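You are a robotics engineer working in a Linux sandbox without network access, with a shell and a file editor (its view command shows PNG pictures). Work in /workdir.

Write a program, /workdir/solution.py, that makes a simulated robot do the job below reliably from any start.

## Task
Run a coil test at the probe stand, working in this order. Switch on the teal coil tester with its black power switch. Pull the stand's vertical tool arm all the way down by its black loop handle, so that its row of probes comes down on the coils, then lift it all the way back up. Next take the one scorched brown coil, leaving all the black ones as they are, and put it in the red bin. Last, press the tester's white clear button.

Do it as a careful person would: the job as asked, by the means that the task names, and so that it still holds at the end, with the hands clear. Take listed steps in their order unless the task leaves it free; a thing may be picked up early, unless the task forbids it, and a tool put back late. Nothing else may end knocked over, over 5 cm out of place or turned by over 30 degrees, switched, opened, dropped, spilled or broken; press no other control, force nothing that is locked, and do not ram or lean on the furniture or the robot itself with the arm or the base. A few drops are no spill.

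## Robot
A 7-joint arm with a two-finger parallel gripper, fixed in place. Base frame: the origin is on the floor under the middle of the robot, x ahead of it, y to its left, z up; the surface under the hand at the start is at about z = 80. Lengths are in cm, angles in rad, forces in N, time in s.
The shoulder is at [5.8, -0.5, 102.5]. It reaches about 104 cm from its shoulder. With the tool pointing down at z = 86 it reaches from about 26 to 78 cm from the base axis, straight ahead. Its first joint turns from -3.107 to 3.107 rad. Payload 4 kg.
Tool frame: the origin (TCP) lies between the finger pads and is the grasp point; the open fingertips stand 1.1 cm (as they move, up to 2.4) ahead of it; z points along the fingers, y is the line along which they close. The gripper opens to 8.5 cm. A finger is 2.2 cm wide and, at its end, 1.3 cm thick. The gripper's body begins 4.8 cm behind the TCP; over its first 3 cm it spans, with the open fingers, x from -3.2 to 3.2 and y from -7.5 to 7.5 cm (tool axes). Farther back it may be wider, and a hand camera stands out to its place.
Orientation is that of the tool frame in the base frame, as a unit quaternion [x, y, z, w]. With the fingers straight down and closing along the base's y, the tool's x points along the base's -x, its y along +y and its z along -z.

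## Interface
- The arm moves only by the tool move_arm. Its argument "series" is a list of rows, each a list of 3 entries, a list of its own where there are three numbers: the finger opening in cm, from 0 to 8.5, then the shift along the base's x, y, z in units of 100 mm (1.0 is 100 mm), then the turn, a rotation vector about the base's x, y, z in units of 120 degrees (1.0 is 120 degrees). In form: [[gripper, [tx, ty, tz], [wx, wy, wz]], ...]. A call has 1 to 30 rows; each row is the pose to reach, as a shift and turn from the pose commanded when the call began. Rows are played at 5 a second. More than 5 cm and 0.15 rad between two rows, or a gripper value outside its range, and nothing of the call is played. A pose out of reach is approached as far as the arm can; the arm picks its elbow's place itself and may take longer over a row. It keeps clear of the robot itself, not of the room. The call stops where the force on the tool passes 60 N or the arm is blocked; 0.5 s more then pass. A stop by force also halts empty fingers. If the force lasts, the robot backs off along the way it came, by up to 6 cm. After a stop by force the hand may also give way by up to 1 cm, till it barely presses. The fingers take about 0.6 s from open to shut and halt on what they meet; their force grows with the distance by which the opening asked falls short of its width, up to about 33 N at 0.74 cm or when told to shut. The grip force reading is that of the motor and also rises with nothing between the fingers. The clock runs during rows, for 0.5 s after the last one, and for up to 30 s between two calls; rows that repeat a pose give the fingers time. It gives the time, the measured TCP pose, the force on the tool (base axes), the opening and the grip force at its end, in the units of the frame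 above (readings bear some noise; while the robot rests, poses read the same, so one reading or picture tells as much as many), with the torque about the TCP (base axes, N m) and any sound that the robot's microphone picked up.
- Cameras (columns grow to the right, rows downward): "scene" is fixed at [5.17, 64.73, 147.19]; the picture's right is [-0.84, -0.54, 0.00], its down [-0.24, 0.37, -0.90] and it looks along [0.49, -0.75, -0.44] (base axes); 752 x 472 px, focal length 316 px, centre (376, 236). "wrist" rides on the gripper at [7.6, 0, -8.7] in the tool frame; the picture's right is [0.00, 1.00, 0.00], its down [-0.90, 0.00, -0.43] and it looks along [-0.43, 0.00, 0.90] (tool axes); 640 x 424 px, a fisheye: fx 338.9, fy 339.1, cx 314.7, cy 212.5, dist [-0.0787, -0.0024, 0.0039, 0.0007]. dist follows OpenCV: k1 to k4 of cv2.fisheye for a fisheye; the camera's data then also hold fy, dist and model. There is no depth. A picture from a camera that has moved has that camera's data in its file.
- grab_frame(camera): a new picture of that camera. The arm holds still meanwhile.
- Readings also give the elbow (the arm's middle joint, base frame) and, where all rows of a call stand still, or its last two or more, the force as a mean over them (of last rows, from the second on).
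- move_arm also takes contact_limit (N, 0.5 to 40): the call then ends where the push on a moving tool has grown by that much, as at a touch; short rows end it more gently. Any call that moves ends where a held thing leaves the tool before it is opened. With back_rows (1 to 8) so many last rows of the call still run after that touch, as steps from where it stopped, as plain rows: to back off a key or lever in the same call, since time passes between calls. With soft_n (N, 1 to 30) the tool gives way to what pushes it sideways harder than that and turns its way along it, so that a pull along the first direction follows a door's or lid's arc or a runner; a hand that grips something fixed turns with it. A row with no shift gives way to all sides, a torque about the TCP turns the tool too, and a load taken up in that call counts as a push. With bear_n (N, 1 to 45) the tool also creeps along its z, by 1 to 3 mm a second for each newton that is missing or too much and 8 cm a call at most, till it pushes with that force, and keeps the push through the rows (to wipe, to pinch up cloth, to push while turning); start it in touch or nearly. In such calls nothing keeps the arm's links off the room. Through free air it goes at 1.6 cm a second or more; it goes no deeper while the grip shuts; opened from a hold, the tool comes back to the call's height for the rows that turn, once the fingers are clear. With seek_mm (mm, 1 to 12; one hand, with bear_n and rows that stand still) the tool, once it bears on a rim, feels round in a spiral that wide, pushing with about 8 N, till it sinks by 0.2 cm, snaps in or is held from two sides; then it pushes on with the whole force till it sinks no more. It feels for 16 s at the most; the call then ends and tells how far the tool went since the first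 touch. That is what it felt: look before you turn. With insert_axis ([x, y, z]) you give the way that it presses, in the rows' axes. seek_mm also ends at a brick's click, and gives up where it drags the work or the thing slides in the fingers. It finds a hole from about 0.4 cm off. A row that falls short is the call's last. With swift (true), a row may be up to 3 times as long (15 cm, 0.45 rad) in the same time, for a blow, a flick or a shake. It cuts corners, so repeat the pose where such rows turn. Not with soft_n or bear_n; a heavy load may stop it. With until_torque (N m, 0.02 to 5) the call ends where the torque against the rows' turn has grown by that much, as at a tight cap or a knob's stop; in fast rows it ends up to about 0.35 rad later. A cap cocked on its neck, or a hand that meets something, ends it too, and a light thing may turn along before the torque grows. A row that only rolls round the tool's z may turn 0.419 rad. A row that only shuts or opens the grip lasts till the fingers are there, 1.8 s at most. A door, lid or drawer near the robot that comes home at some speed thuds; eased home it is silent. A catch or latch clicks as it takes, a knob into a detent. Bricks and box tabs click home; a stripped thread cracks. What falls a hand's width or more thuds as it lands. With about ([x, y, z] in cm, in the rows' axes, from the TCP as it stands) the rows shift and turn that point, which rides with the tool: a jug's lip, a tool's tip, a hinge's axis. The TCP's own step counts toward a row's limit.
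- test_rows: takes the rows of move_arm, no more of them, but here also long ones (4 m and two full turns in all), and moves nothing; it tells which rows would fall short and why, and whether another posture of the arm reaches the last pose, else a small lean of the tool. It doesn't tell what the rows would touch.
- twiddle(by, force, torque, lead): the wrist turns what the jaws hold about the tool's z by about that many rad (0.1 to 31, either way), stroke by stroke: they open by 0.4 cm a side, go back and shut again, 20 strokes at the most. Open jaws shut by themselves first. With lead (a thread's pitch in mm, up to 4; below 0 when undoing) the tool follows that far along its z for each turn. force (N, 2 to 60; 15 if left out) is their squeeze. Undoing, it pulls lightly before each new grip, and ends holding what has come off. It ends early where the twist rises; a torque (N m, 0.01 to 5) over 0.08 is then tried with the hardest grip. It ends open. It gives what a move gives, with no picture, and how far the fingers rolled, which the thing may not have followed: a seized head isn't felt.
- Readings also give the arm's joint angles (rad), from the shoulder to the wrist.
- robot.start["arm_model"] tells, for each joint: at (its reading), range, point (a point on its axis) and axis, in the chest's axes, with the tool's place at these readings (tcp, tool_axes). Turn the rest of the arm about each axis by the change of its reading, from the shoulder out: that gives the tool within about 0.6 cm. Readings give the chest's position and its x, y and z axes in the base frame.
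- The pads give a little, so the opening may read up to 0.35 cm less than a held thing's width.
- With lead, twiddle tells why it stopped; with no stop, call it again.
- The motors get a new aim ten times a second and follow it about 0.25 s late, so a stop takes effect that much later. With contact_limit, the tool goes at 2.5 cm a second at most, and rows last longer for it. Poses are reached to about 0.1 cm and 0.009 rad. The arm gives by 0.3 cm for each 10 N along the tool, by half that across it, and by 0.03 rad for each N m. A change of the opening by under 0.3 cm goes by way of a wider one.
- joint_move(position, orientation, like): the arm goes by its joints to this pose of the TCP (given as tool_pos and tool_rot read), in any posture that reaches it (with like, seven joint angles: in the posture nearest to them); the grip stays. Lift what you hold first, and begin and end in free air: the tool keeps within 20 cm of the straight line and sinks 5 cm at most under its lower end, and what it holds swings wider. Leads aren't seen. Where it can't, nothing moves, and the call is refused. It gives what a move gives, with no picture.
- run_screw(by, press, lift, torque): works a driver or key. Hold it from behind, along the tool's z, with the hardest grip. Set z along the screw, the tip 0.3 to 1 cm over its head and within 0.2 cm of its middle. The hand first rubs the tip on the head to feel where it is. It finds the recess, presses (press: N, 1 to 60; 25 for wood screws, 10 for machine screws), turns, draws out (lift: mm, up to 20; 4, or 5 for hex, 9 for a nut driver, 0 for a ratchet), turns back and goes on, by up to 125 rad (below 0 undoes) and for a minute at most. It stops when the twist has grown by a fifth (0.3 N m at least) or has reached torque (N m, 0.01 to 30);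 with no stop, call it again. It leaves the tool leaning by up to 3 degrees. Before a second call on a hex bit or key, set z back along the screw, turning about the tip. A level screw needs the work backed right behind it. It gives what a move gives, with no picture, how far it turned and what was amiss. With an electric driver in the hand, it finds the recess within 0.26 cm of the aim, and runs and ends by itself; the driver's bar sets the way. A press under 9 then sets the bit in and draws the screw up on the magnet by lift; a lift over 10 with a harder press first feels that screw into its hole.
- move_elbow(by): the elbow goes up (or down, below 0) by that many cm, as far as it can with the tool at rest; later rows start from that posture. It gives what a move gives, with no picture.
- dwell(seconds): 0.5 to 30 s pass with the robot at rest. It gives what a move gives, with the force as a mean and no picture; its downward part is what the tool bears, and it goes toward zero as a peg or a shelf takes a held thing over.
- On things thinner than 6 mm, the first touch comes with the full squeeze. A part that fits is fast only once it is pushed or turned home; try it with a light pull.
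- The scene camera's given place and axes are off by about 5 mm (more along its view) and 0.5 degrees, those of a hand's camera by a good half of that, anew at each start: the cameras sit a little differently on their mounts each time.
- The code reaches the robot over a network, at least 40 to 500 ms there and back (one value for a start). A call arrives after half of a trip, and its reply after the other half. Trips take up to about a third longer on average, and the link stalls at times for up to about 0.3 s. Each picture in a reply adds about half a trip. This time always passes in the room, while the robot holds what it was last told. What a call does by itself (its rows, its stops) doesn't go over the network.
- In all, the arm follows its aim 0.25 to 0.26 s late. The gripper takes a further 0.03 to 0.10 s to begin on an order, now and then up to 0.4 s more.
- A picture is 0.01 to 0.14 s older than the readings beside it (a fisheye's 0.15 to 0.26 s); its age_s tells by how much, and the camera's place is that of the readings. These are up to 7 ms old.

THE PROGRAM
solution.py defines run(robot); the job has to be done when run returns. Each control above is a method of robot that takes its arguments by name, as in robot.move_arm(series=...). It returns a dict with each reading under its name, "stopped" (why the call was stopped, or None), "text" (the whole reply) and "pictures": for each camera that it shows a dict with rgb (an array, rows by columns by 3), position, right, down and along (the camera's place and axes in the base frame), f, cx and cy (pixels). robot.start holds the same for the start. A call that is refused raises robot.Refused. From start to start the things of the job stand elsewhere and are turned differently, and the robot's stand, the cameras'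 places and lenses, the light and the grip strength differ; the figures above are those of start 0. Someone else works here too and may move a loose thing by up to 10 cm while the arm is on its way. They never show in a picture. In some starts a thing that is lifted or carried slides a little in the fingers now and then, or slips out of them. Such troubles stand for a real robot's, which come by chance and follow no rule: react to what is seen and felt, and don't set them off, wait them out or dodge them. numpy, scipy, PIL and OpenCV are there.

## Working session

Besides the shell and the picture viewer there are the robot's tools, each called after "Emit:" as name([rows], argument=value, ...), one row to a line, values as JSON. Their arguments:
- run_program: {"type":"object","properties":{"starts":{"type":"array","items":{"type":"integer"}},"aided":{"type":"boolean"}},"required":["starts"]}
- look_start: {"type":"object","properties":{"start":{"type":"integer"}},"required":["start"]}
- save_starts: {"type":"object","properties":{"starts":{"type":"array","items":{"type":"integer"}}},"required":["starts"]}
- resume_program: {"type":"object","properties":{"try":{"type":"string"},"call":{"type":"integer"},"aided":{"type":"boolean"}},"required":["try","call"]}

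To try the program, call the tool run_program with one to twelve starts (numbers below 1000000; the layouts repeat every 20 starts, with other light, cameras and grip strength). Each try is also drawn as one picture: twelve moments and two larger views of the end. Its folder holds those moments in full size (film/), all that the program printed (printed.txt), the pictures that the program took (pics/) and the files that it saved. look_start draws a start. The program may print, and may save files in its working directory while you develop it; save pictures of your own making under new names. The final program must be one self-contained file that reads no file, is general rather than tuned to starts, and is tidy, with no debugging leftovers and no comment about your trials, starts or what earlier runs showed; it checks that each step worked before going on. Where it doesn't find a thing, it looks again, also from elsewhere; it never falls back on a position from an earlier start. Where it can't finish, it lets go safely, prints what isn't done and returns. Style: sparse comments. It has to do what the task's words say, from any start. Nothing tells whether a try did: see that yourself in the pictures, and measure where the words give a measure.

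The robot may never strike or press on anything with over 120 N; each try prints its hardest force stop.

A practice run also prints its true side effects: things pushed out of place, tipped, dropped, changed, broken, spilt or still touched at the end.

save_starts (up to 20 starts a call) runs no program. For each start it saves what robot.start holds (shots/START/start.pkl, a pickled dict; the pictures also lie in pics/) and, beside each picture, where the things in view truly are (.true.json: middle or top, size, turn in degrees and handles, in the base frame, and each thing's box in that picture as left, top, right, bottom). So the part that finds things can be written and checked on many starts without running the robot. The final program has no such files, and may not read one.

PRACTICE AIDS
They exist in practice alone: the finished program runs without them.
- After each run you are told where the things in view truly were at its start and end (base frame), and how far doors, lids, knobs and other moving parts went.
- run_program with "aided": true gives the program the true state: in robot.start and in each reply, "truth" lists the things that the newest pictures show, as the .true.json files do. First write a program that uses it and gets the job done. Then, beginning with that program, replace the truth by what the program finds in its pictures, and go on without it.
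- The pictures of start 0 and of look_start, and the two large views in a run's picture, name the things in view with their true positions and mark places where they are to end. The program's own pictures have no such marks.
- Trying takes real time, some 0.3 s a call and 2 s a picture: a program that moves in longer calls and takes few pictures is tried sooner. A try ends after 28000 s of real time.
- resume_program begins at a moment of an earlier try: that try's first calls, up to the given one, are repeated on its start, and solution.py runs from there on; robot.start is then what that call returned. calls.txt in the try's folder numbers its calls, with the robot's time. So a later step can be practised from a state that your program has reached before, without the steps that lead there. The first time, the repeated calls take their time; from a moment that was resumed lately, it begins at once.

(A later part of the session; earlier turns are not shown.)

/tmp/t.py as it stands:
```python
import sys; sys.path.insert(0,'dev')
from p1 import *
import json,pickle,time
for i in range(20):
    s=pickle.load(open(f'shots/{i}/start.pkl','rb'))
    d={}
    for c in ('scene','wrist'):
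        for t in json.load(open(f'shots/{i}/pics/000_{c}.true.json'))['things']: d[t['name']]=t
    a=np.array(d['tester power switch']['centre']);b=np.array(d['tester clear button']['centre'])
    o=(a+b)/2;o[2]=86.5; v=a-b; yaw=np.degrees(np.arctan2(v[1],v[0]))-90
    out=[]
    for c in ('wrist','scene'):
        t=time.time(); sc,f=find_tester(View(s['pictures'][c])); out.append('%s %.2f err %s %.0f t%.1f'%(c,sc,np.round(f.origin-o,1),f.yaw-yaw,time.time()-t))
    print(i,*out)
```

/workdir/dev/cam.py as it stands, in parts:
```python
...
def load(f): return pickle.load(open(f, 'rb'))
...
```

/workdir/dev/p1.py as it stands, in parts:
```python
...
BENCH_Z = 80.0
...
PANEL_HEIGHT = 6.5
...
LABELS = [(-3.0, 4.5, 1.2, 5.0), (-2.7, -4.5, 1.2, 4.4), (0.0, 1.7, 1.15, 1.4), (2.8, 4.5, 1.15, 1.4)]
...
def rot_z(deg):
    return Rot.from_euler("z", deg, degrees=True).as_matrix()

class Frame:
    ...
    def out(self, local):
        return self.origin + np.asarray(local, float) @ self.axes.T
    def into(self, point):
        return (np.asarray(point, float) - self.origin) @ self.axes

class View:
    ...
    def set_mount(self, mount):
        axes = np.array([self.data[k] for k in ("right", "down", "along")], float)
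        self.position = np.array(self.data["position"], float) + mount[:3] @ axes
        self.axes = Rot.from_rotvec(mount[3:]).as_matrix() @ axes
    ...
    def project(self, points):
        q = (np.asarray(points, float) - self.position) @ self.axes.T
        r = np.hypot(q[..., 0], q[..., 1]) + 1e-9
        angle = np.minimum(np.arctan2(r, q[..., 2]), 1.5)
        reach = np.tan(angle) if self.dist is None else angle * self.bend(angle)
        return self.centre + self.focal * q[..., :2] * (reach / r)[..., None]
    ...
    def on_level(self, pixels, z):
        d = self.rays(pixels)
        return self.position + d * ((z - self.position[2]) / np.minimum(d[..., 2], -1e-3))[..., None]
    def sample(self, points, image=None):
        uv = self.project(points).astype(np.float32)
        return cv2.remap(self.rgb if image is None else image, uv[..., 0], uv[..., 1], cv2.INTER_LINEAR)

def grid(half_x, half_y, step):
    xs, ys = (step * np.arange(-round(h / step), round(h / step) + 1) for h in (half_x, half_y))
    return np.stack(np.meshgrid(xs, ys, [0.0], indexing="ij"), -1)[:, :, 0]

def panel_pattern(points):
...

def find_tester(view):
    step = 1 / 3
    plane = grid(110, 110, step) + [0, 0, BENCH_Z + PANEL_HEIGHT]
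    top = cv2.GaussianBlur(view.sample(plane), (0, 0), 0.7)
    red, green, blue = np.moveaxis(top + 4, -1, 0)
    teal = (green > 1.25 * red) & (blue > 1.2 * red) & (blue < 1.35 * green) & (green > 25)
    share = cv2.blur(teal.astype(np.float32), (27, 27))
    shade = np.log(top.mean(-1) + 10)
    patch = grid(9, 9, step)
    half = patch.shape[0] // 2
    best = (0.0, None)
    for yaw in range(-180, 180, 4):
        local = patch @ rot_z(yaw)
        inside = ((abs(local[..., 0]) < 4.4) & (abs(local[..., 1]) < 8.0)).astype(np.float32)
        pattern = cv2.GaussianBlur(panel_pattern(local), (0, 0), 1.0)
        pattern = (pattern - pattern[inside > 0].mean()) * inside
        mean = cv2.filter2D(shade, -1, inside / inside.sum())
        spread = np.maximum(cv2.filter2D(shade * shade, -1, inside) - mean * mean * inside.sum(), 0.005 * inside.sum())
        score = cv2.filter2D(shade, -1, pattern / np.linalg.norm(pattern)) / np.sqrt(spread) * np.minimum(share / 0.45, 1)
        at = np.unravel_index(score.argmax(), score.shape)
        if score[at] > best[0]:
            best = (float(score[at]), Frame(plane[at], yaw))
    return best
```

```bash
cat /tmp/bash_jobs.1000/073f7eb1dc18/stdout; top -bn1 | head -12; python3 -c "
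import cv2,numpy as np,time
print(cv2.__version__, cv2.getNumThreads())
a=np.random.rand(661,661).astype('f');k=np.random.rand(55,55).astype('f')
t=time.time();cv2.filter2D(a,-1,k);print(time.time()-t)
t=time.time();cv2.matchTemplate(a,k,cv2.TM_CCORR);print(time.time()-t)
"
```

```text
top - 07:30:21 up 32 min,  0 users,  load average: 1.12, 0.91, 0.51
Tasks: 76 total, 2 running, 74 sleep, 0 d-sleep, 0 stopped, 0 zombie
%Cpu(s): 50.0 us,  2.4 sy,  0.0 ni, 47.6 id,  0.0 wa,  0.0 hi,  0.0 si,  0.0 st 
MiB Mem :   3987.2 total,   3581.8 free,    361.0 used,    259.9 buff/cache     
MiB Swap:      0.0 total,      0.0 free,      0.0 used.   3626.3 avail Mem 

  PID USER      PR  NI    VIRT    RES    SHR S  %CPU  %MEM     TIME+ COMMAND
 1181 agent     20   0  607948 138944  54508 R  98.4   3.4  10:03.33 python3.13
    1 root      10 -10   62296  11356   9132 S   0.0   0.3   0:05.13 process_a+
    2 root      20   0       0      0      0 S   0.0   0.0   0:00.00 kthreadd
    3 root      20   0       0      0      0 S   0.0   0.0   0:00.00 pool_work+
    4 root       0 -20       0      0      0 I   0.0   0.0   0:00.00 kworker/R+
4.12.0 2
0.10710597038269043
0.017882585525512695
```

```bash
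kill -- -$(cat /tmp/bash_jobs.1000/073f7eb1dc18/pid); cd /workdir; python3 - <<'EOF'
s=open('dev/p1.py').read()
s=s[:s.index('def find_tester')]+'''def match_panel(view, around, yaws, span, step):
    """Best correlation of the tester's top panel within span of a point: (score, frame)."""
    plane = grid(9 + span, 9 + span, step) + around
    shade = cv2.GaussianBlur(np.log(view.sample(plane).mean(-1) + 10), (0, 0), 0.7)
    patch = grid(9, 9, step)
    half = patch.shape[0] // 2
    best = (0.0, None)
    for yaw in yaws:
        local = patch @ rot_z(yaw)
        inside = ((abs(local[..., 0]) < 4.4) & (abs(local[..., 1]) < 8.0)).astype(np.float32)
        pattern = cv2.GaussianBlur(panel_pattern(local), (0, 0), 1.0)
        score = np.nan_to_num(cv2.matchTemplate(shade, pattern, cv2.TM_CCOEFF_NORMED, mask=inside), posinf=0)
        i, j = np.unravel_index(score.argmax(), score.shape)
        if score[i, j] > best[0]:
            best = (float(score[i, j]), Frame(plane[i + half, j + half], yaw))
    return best


def find_tester(view):
    plane = grid(115, 115, 1.0) + [0, 0, BENCH_Z + PANEL_HEIGHT]
    red, green, blue = np.moveaxis(view.sample(plane) + 4, -1, 0)
    teal = np.clip(np.log(np.minimum(green, blue) / red), 0, 0.6) * (blue < 1.35 * green) * (green > 25)
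    share = cv2.blur(teal, (11, 11))
    best = (0.0, None)
    for _ in range(6):
        i, j = np.unravel_index(share.argmax(), share.shape)
        if share[i, j] > 0.1:
            best = max(best, match_panel(view, plane[i, j], range(-180, 180, 5), 14, 0.4), key=lambda m: m[0])
        cv2.circle(share, (int(j), int(i)), 14, 0, -1)
    return best
'''
open('dev/p1.py','w').write(s)
EOF
timeout 500 python3 -u /tmp/t.py
```

```text
0 wrist 0.64 err [-1.   0.6  0. ] -15 t9.7 scene 0.72 err [ 0.4 -0.8  0. ] 0 t9.4
1 wrist 0.85 err [-0.3 -0.2  0. ] -0 t9.2 scene 0.87 err [0.7 0.6 0. ] -0 t9.3
2 wrist 0.67 err [ 0.7 -0.2  0. ] 0 t4.5 scene 0.63 err [-0.1  1.8  0. ] 0 t2.9
3 wrist 0.56 err [  10.2 -132.2    0. ] -90 t9.4 scene 0.69 err [ 1.  -0.2  0. ] 0 t9.5
4 wrist 0.76 err [-0.7 -0.2  0. ] 0 t9.9 scene 0.87 err [0.3 0.2 0. ] 0 t9.3
5 wrist 0.78 err [ 0.2 -0.4  0. ] 0 t10.2 scene 0.79 err [0.8 0.4 0. ] 0 t9.3
6 wrist 0.79 err [-0.   0.6  0. ] -0 t10.1 scene 0.87 err [-0.2  0.8  0. ] -0 t10.6
7 wrist 0.87 err [-0.   0.1  0. ] -0 t9.6 scene 0.70 err [1.  0.9 0. ] -0 t3.1
8 wrist 0.83 err [-0.1  0.1  0. ] 0 t8.9 scene 0.60 err [ 23.7 -14.5   0. ] -135 t8.9
9 wrist 0.83 err [-0.2  0.2  0. ] 0 t3.0 scene 0.64 err [ 0.4 -0.9  0. ] 0 t9.0
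10 wrist 0.83 err [-0.  -0.6  0. ] -0 t8.9 scene 0.61 err [ 1.  -0.2  0. ] -0 t9.1
11 wrist 0.83 err [-0.2  0.   0. ] 0 t9.4 scene 0.74 err [2.  1.4 0. ] 0 t9.0
12 wrist 0.85 err [-0.1 -0.1  0. ] 0 t9.0 scene 0.71 err [1.3 1.1 0. ] 0 t8.9
13 wrist 0.83 err [-0.5  0.1  0. ] 0 t9.0 scene 0.85 err [0.4 0.6 0. ] 0 t9.1
14 wrist 0.82 err [ 0.2 -0.2  0. ] 0 t7.7 scene 0.81 err [-0.2  0.   0. ] 0 t9.2
15 wrist 0.83 err [0.  0.2 0. ] 0 t9.1 scene 0.76 err [-0.2  1.4  0. ] 0 t9.3
16 wrist 0.84 err [-0.2  0.2  0. ] 0 t9.1 scene 0.67 err [-0.9 -0.1  0. ] 0 t9.1
17 wrist 0.82 err [ 0.2 -0.1  0. ] 0 t8.9 scene 0.88 err [1.  0.2 0. ] 0 t8.9
18 wrist 0.82 err [-0.1 -0.3  0. ] -0 t4.5 scene 0.87 err [ 0.4 -0.5  0. ] -0 t9.7
19 wrist 0.84 err [ 0.  -0.2  0. ] 0 t9.5 scene 0.78 err [1.4 2.2 0. ] 0 t9.6
```

```bash
cd /workdir; cat >> dev/p1.py <<'EOF'


def read_labels(view, frame):
    """Pixels of the middles of the tester's white labels, by label number."""
    step = 0.05
    plane = grid(6.5, 10, step)
    red = cv2.GaussianBlur(view.sample(frame.out(plane))[..., 0], (0, 0), 1.0)
    found = {}
    for n, (cx, cy, sx, sy) in enumerate(LABELS):
        dx, dy = abs(plane[..., 0] - cx) - sx / 2, abs(plane[..., 1] - cy) - sy / 2
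        edge = np.maximum(dx, dy)
        paper, paint = np.percentile(red[edge < 0], 80), np.median(red[(edge > 0.2) & (edge < 0.5)])
        if paper < 1.3 * paint:
            continue
        mask = ((red > 0.6 * paint + 0.4 * paper) & (edge < 0.7)).astype(np.uint8)
        count, ids, stats, _ = cv2.connectedComponentsWithStats(mask)
        own = [k for k in range(1, count) if (edge[ids == k] < 0.1).mean() > 0.5]
        spots = plane[np.isin(ids, own)][:, :2].astype(np.float32)
        if len(spots) < 50:
            continue
        hull = cv2.convexHull(spots)
        m = cv2.moments(hull)
        if abs(np.ptp(spots, axis=0) - (sx, sy)).max() < 0.35 and m["m00"] > 0.8 * sx * sy:
            found[n] = view.project(frame.out([m["m10"] / m["m00"], m["m01"] / m["m00"], 0]))
    return found
EOF
cat > /tmp/t.py <<'EOF'
import sys; sys.path.insert(0,'dev')
from p1 import *
import json,pickle,time
np.set_printoptions(precision=2,suppress=True,linewidth=200)
for run,names,F in (('002_start5','a1 a2 a3 a4 a5 a8 a9',Frame([61.2,7,86.5],0)),('003_start4','t0 t1 t2 t3 t6 p1 p3',Frame([55.3,-45.4,86.5],-45))):
    V=[View(pickle.load(open(f'runs/{run}/{k}_wrist.pkl','rb'))) for k in names.split()]
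    obs=[]
    for v,k in zip(V,names.split()):
        sc,f=match_panel(v,F.origin,[F.yaw-2,F.yaw,F.yaw+2],2,0.2)
        L=read_labels(v,f); print(k,round(sc,2),f.origin-F.origin,f.yaw,{n:F.into(v.on_level(p,86.5))[:2] for n,p in L.items()})
        obs+=[(v,n,p) for n,p in L.items()]
    def res(x):
        for v in V: v.set_mount(x[:6]*[1,1,1,.01,.01,.01])
        P=np.c_[x[7:].reshape(4,2),np.full(4,x[6])]
        return np.concatenate([(v.project(F.out(P[n]))-p)/0.3 for v,n,p in obs]+[x[:3]/0.3,x[3:6]/0.5,(x[7:]-x0[7:])/1])
    x0=np.r_[np.zeros(7),np.array(LABELS)[:,:2].ravel()]
    r=least_squares(res,x0,loss='soft_l1'); print(r.x); print(r.fun*0.3); print(np.sqrt(np.diag(np.linalg.inv(r.jac.T@r.jac))))
EOF
timeout 500 python3 -u /tmp/t.py
```

```text
a1 0.84 [0.2 0.  0. ] 0.0 {0: array([-2.85,  4.46]), 1: array([-2.51, -4.5 ]), 2: array([0.13, 1.65]), 3: array([2.96, 4.38])}
a2 0.76 [ 0.2 -0.2  0. ] 0.0 {0: array([-2.83,  4.47]), 1: array([-2.48, -4.49]), 2: array([0.12, 1.65])}
a3 0.66 [ 0.2 -0.2  0. ] 0.0 {0: array([-2.83,  4.51]), 1: array([-2.48, -4.49]), 2: array([0.15, 1.66])}
a4 0.78 [0.6 0.2 0. ] 0.0 {0: array([-2.57,  4.46]), 1: array([-2.27, -4.58]), 2: array([0.39, 1.61]), 3: array([3.22, 4.38])}
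a5 0.74 [0.6 0.6 0. ] 0.0 {1: array([-2.17, -4.22]), 2: array([0.5 , 2.02])}
a8 0.34 [0.8 0.8 0. ] 0.0 {1: array([-2.15, -4.19])}
a9 0.81 [0.6 0.6 0. ] 0.0 {0: array([-2.55,  4.9 ]), 1: array([-2.25, -4.24]), 2: array([0.42, 2.01]), 3: array([3.32, 4.79])}
[ 0.01 -0.03 -0.08  0.4  -0.28  0.68  0.09 -2.83  4.55 -2.42 -4.43  0.17  1.74  3.02  4.52]
[-0.03 -0.2  -0.17 -0.21 -0.25 -0.27 -0.04  0.01  0.47  0.25  0.14  0.13  0.2   0.49 -0.25 -0.05  0.03 -0.11 -0.02 -0.14  0.78  0.21  0.9   0.37  0.73  0.23  0.55  0.4  -0.16  0.16 -0.17 -0.02 -0.91
 -0.04 -0.3  -0.33 -0.07 -0.07 -0.24 -0.26 -0.16 -0.26  0.01 -0.03 -0.08  0.24 -0.17  0.41  0.05  0.02  0.08  0.02  0.05  0.01  0.07  0.  ]
[0.1  0.13 0.11 0.14 0.15 0.17 0.09 0.14 0.1  0.15 0.1  0.14 0.1  0.14 0.11]
t0 0.85 [-0.4 -0.4  0. ] -45.0 {0: array([-3.03,  4.04]), 1: array([-2.65, -4.99]), 2: array([-0.03,  1.24]), 3: array([2.86, 3.96])}
t1 0.75 [ 0.2 -0.4  0. ] -45.0 {0: array([-2.68,  4.45]), 1: array([-2.26, -4.58]), 2: array([0.34, 1.68]), 3: array([3.18, 4.48])}
t2 0.62 [ 0.  -0.2  0. ] -43.0 {0: array([-2.78,  4.5 ]), 1: array([-2.37, -4.65]), 2: array([0.25, 1.64]), 3: array([3.09, 4.44])}
t3 0.51 [-0.2 -0.2  0. ] -47.0 {1: array([-2.47, -4.7 ]), 3: array([3.03, 4.43])}
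t6 0.7 [-0.2  0.2  0. ] -45.0 {0: array([-3.17,  4.21]), 1: array([-2.77, -4.87]), 2: array([-0.16,  1.39]), 3: array([2.69, 4.2 ])}
p1 0.67 [ 0.2 -0.2  0. ] -45.0 {0: array([-2.74,  4.33]), 2: array([0.23, 1.52]), 3: array([3.05, 4.35])}
p3 0.77 [ 0.2 -0.2  0. ] -45.0 {0: array([-2.74,  4.42]), 1: array([-2.34, -4.61]), 2: array([0.28, 1.6 ]), 3: array([3.12, 4.47])}
[-0.19  0.23  0.13  0.65 -0.47  0.26  0.2  -3.06  4.56 -2.63 -4.46 -0.05  1.76  2.76  4.56]
[ 0.07  0.1  -0.16 -0.02 -0.04  0.06  0.44  0.52 -0.76  0.1   0.03  0.29  0.07  0.06 -0.09 -0.1   0.48 -0.17 -0.44 -0.04  0.    0.07 -0.01  0.11 -0.39 -0.47  0.09 -0.06 -0.09  0.08  0.14 -0.04 -0.15
 -0.05 -0.07 -0.12 -0.05  1.45 -0.48  1.24 -0.54  0.91  0.35 -0.44  1.17 -0.74  0.44 -0.37  0.79 -0.81 -0.19  0.23  0.13  0.39 -0.28  0.16 -0.02  0.02  0.02  0.01 -0.02  0.02 -0.01  0.02]
[0.03 0.16 0.32 0.15 0.15 0.16 0.36 0.02 0.02 0.02 0.02 0.01 0.01 0.02 0.01]
```

```bash
cd /workdir; cat > /tmp/t.py <<'EOF'
import sys; sys.path.insert(0,'dev')
from p1 import *
import json,pickle,time
np.set_printoptions(precision=2,suppress=True,linewidth=200)
def lr(c): c=np.array(c)+3.; return np.log([c[0]/c[1],c[1]/c[2]])
def at(v,P,r=1):
    u=np.round(v.project(P)).astype(int); return v.rgb[u[1]-r:u[1]+r+1,u[0]-r:u[0]+r+1].reshape(-1,3).mean(0)
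im=cv2.imread('runs/003_start4/b4_wrist.png')
cv2.imwrite('v/a.png',cv2.resize(im[30:230,230:450],None,fx=3,fy=3,interpolation=cv2.INTER_CUBIC))
for p in ((314,152),(314,156),(340,160),(300,130),(370,130),(400,90),(280,150),(330,185)): c=im[p[1],p[0],::-1]; print(p,c,lr(c))
for i in range(20):
    s=pickle.load(open(f'shots/{i}/start.pkl','rb')); v=View(s['pictures']['wrist'])
    d={t['name']:t for t in json.load(open(f'shots/{i}/pics/000_wrist.true.json'))['things']}
    o=[]
    if 'reject bin' in d and 'box' in d['reject bin']:
        l,t,r,b=d['reject bin']['box']; px=v.rgb[t:b,l:r].reshape(-1,3); px=px[px[:,0]>1.3*px[:,1]]; L=np.log((px[:,:2]+3)/(px[:,1:]+3)); o.append(('bin',np.percentile(L,[5,50,95],axis=0).T.ravel()))
    print(i,*o, np.median(v.rgb[150:220,250:380].reshape(-1,3),0))
F=Frame([55.3,-45.4,86.5],-45); H=Frame(F.out([-0.6,-29.85,29.5]),-45)
m=np.array([-0.19,0.23,0.13,.0065,-.0047,.0026])
out=[]
for k in ('h1','h2','h6'):
    v=View(pickle.load(open(f'runs/003_start4/{k}_wrist.pkl','rb')),m)
    im=v.sample(H.out(grid(10,10,1/20)[::-1,::-1])); im=(255*(im/255)**.7).astype(np.uint8)[...,::-1].copy()
    for x in range(0,401,20):
        for y in range(0,401,20): cv2.circle(im,(x,y),1,(0,255,255) if 200 in (x,y) else (0,255,0),-1)
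    out.append(im)
a=cv2.imread('v/a.png'); out=np.hstack(out); a=cv2.resize(a,(441,401)); cv2.imwrite('v/a.png',np.hstack([a,out]))
EOF
timeout 500 python3 -u /tmp/t.py
```

```text
(314, 152) [91 58 39] [0.43 0.37]
(314, 156) [98 64 44] [0.41 0.35]
(340, 160) [112  60  58] [0.6  0.03]
(300, 130) [105  59  56] [0.55 0.05]
(370, 130) [120  67  64] [0.56 0.04]
(400, 90) [63 17 11] [1.19 0.36]
(280, 150) [92 54 52] [0.51 0.04]
(330, 185) [69 31 28] [0.75 0.09]
0 ('bin', array([0.5 , 0.89, 1.64, 0.07, 0.17, 0.56])) [ 99. 116. 111.]
1 ('bin', array([0.39, 0.92, 1.52, 0.1 , 0.2 , 0.62])) [126. 143. 135.]
2 ('bin', array([0.41, 0.99, 1.66, 0.15, 0.28, 0.69])) [127. 143. 131.]
3 ('bin', array([0.41, 0.82, 1.5 , 0.07, 0.14, 0.54])) [134. 154. 149.]Traceback (most recent call last):
  File "/tmp/t.py", line 16, in <module>
    l,t,r,b=d['reject bin']['box']; px=v.rgb[t:b,l:r].reshape(-1,3); px=px[px[:,0]>1.3*px[:,1]]; L=np.log((px[:,:2]+3)/(px[:,1:]+3)); o.append(('bin',np.percentile(L,[5,50,95],axis=0).T.ravel()))
                                                                                                                                                      ~~~~~~~~~~~~~^^^^^^^^^^^^^^^^^^^^
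    return _quantile_unchecked(
        a, q, axis, out, overwrite_input, method, keepdims, weights)
    return _ureduce(a,
                    func=_quantile_ureduce_func,
    ...<5 lines>...
                    overwrite_input=overwrite_input,
                    method=method)
    r = func(a, **kwargs)
    result = _quantile(arr,
                       quantiles=q,
    ...<2 lines>...
                       out=out,
                       weights=wgt)
    slices_having_nans = np.isnan(arr[-1, ...])
                                  ~~~^^^^^^^^^
IndexError: index -1 is out of bounds for axis 0 with size 0
```

View /workdir/v/a.png

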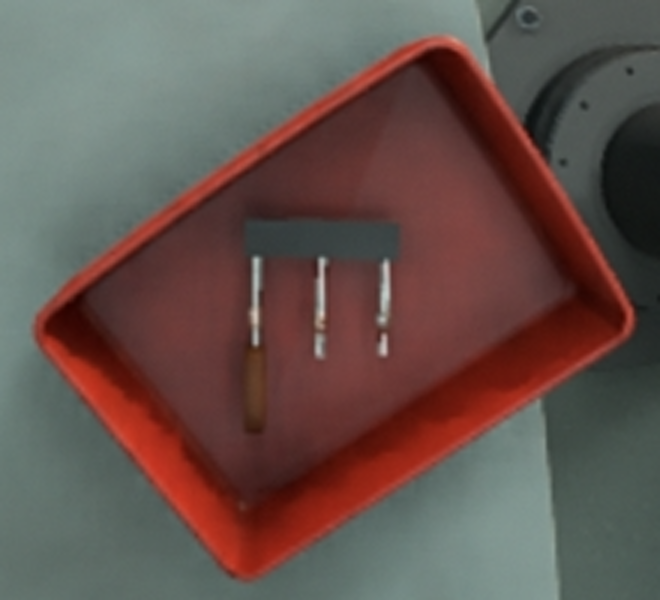

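```bash
cd /workdir; sed -i 's/l,t,r,b=d\[.reject bin.\]\[.box.\]/l,t,r,b=np.maximum(d["reject bin"]["box"],0)/' /tmp/t.py; timeout 500 python3 -u /tmp/t.py | tail -16
```

```text
4 ('bin', array([0.41, 0.58, 1.52, 0.02, 0.06, 0.53])) [132. 156. 151.]
5 ('bin', array([0.51, 0.9 , 1.67, 0.06, 0.15, 0.64])) [120. 133. 127.]
6 ('bin', array([0.56, 1.04, 1.49, 0.03, 0.15, 0.41])) [ 99. 121. 125.]
7 ('bin', array([0.56, 0.94, 1.41, 0.09, 0.19, 0.57])) [126. 114. 106.]
8 ('bin', array([0.47, 0.95, 1.64, 0.12, 0.22, 0.69])) [136. 159. 148.]
9 ('bin', array([0.44, 0.92, 1.49, 0.06, 0.12, 0.49])) [169. 183. 177.]
10 ('bin', array([0.43, 0.84, 1.54, 0.02, 0.08, 0.46])) [131. 150. 152.]
11 ('bin', array([0.39, 0.85, 1.4 , 0.08, 0.15, 0.41])) [166. 188. 182.]
12 ('bin', array([0.47, 0.65, 1.47, 0.03, 0.07, 0.51])) [87. 99. 94.]
13 ('bin', array([0.51, 0.91, 1.52, 0.02, 0.11, 0.51])) [107. 121. 121.]
14 ('bin', array([0.51, 0.79, 1.38, 0.07, 0.13, 0.46])) [130. 128. 122.]
15 ('bin', array([0.55, 0.93, 1.57, 0.07, 0.15, 0.62])) [118. 113. 107.]
16 ('bin', array([ 0.41,  0.63,  1.5 , -0.03,  0.02,  0.41])) [102. 126. 128.]
17 ('bin', array([0.53, 0.85, 1.6 , 0.08, 0.14, 0.69])) [128. 146. 137.]
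18 ('bin', array([ 0.29,  0.92,  1.49, -0.29,  0.22,  0.37])) [137. 152. 140.]
19 ('bin', array([0.43, 1.  , 1.52, 0.06, 0.2 , 0.49])) [117. 139. 140.]
```

View /workdir/v/a.png

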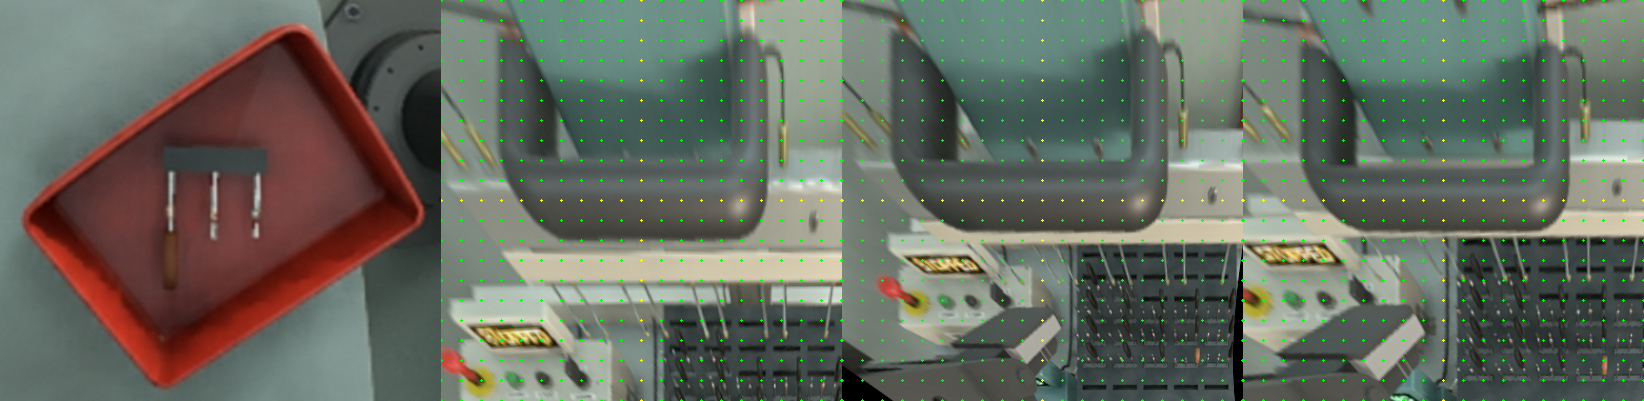

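```bash
cd /workdir; cat > /tmp/t.py <<'EOF'
import sys; sys.path.insert(0,'dev')
from p1 import *
import json,pickle,time
np.set_printoptions(precision=2,suppress=True,linewidth=200)
F=Frame([55.3,-45.4,86.5],-45)
m=np.array([-0.19,0.23,0.13,.0065,-.0047,.0026])
rows=[]
for z in (2.8,3.3):
  out=[]
  for k in ('t0','t1','t2','t6','p3'):
    v=View(pickle.load(open(f'runs/003_start4/{k}_wrist.pkl','rb')),m)
    im=v.sample(F.out(grid(4,4,1/40)[::-1,::-1]+[0,4.5,z+.2])); im=(255*(im/255)**.6).astype(np.uint8)[...,::-1].copy()
    for x in range(0,401,40):
        for y in range(0,401,40): cv2.circle(im,(x,y),1,(0,255,255) if 160 in (x,y) else (0,255,0),-1)
    out.append(im)
  rows.append(np.hstack(out))
out=[]
for k in ('t0','t6','h1','c1','c6'):
    v=View(pickle.load(open(f'runs/003_start4/{k}_wrist.pkl','rb')),m)
    g=grid(10,10,1/16)[::-1,::-1]; P=np.stack([g[...,2]+6.3,g[...,1],g[...,0]],-1)
    im=v.sample(F.out(P)); im=(255*(im/255)**.8).astype(np.uint8)[...,::-1].copy()
    for x in range(0,401,16):
        for y in range(0,401,16): cv2.circle(im,(x,y),0,(0,255,255) if 160 in (x,y) else (255,0,255),-1)
    out.append(im)
rows.append(np.hstack(out))
cv2.imwrite('v/a.png',np.vstack(rows))
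EOF
timeout 500 python3 -u /tmp/t.py
```

```text
(no output)
```

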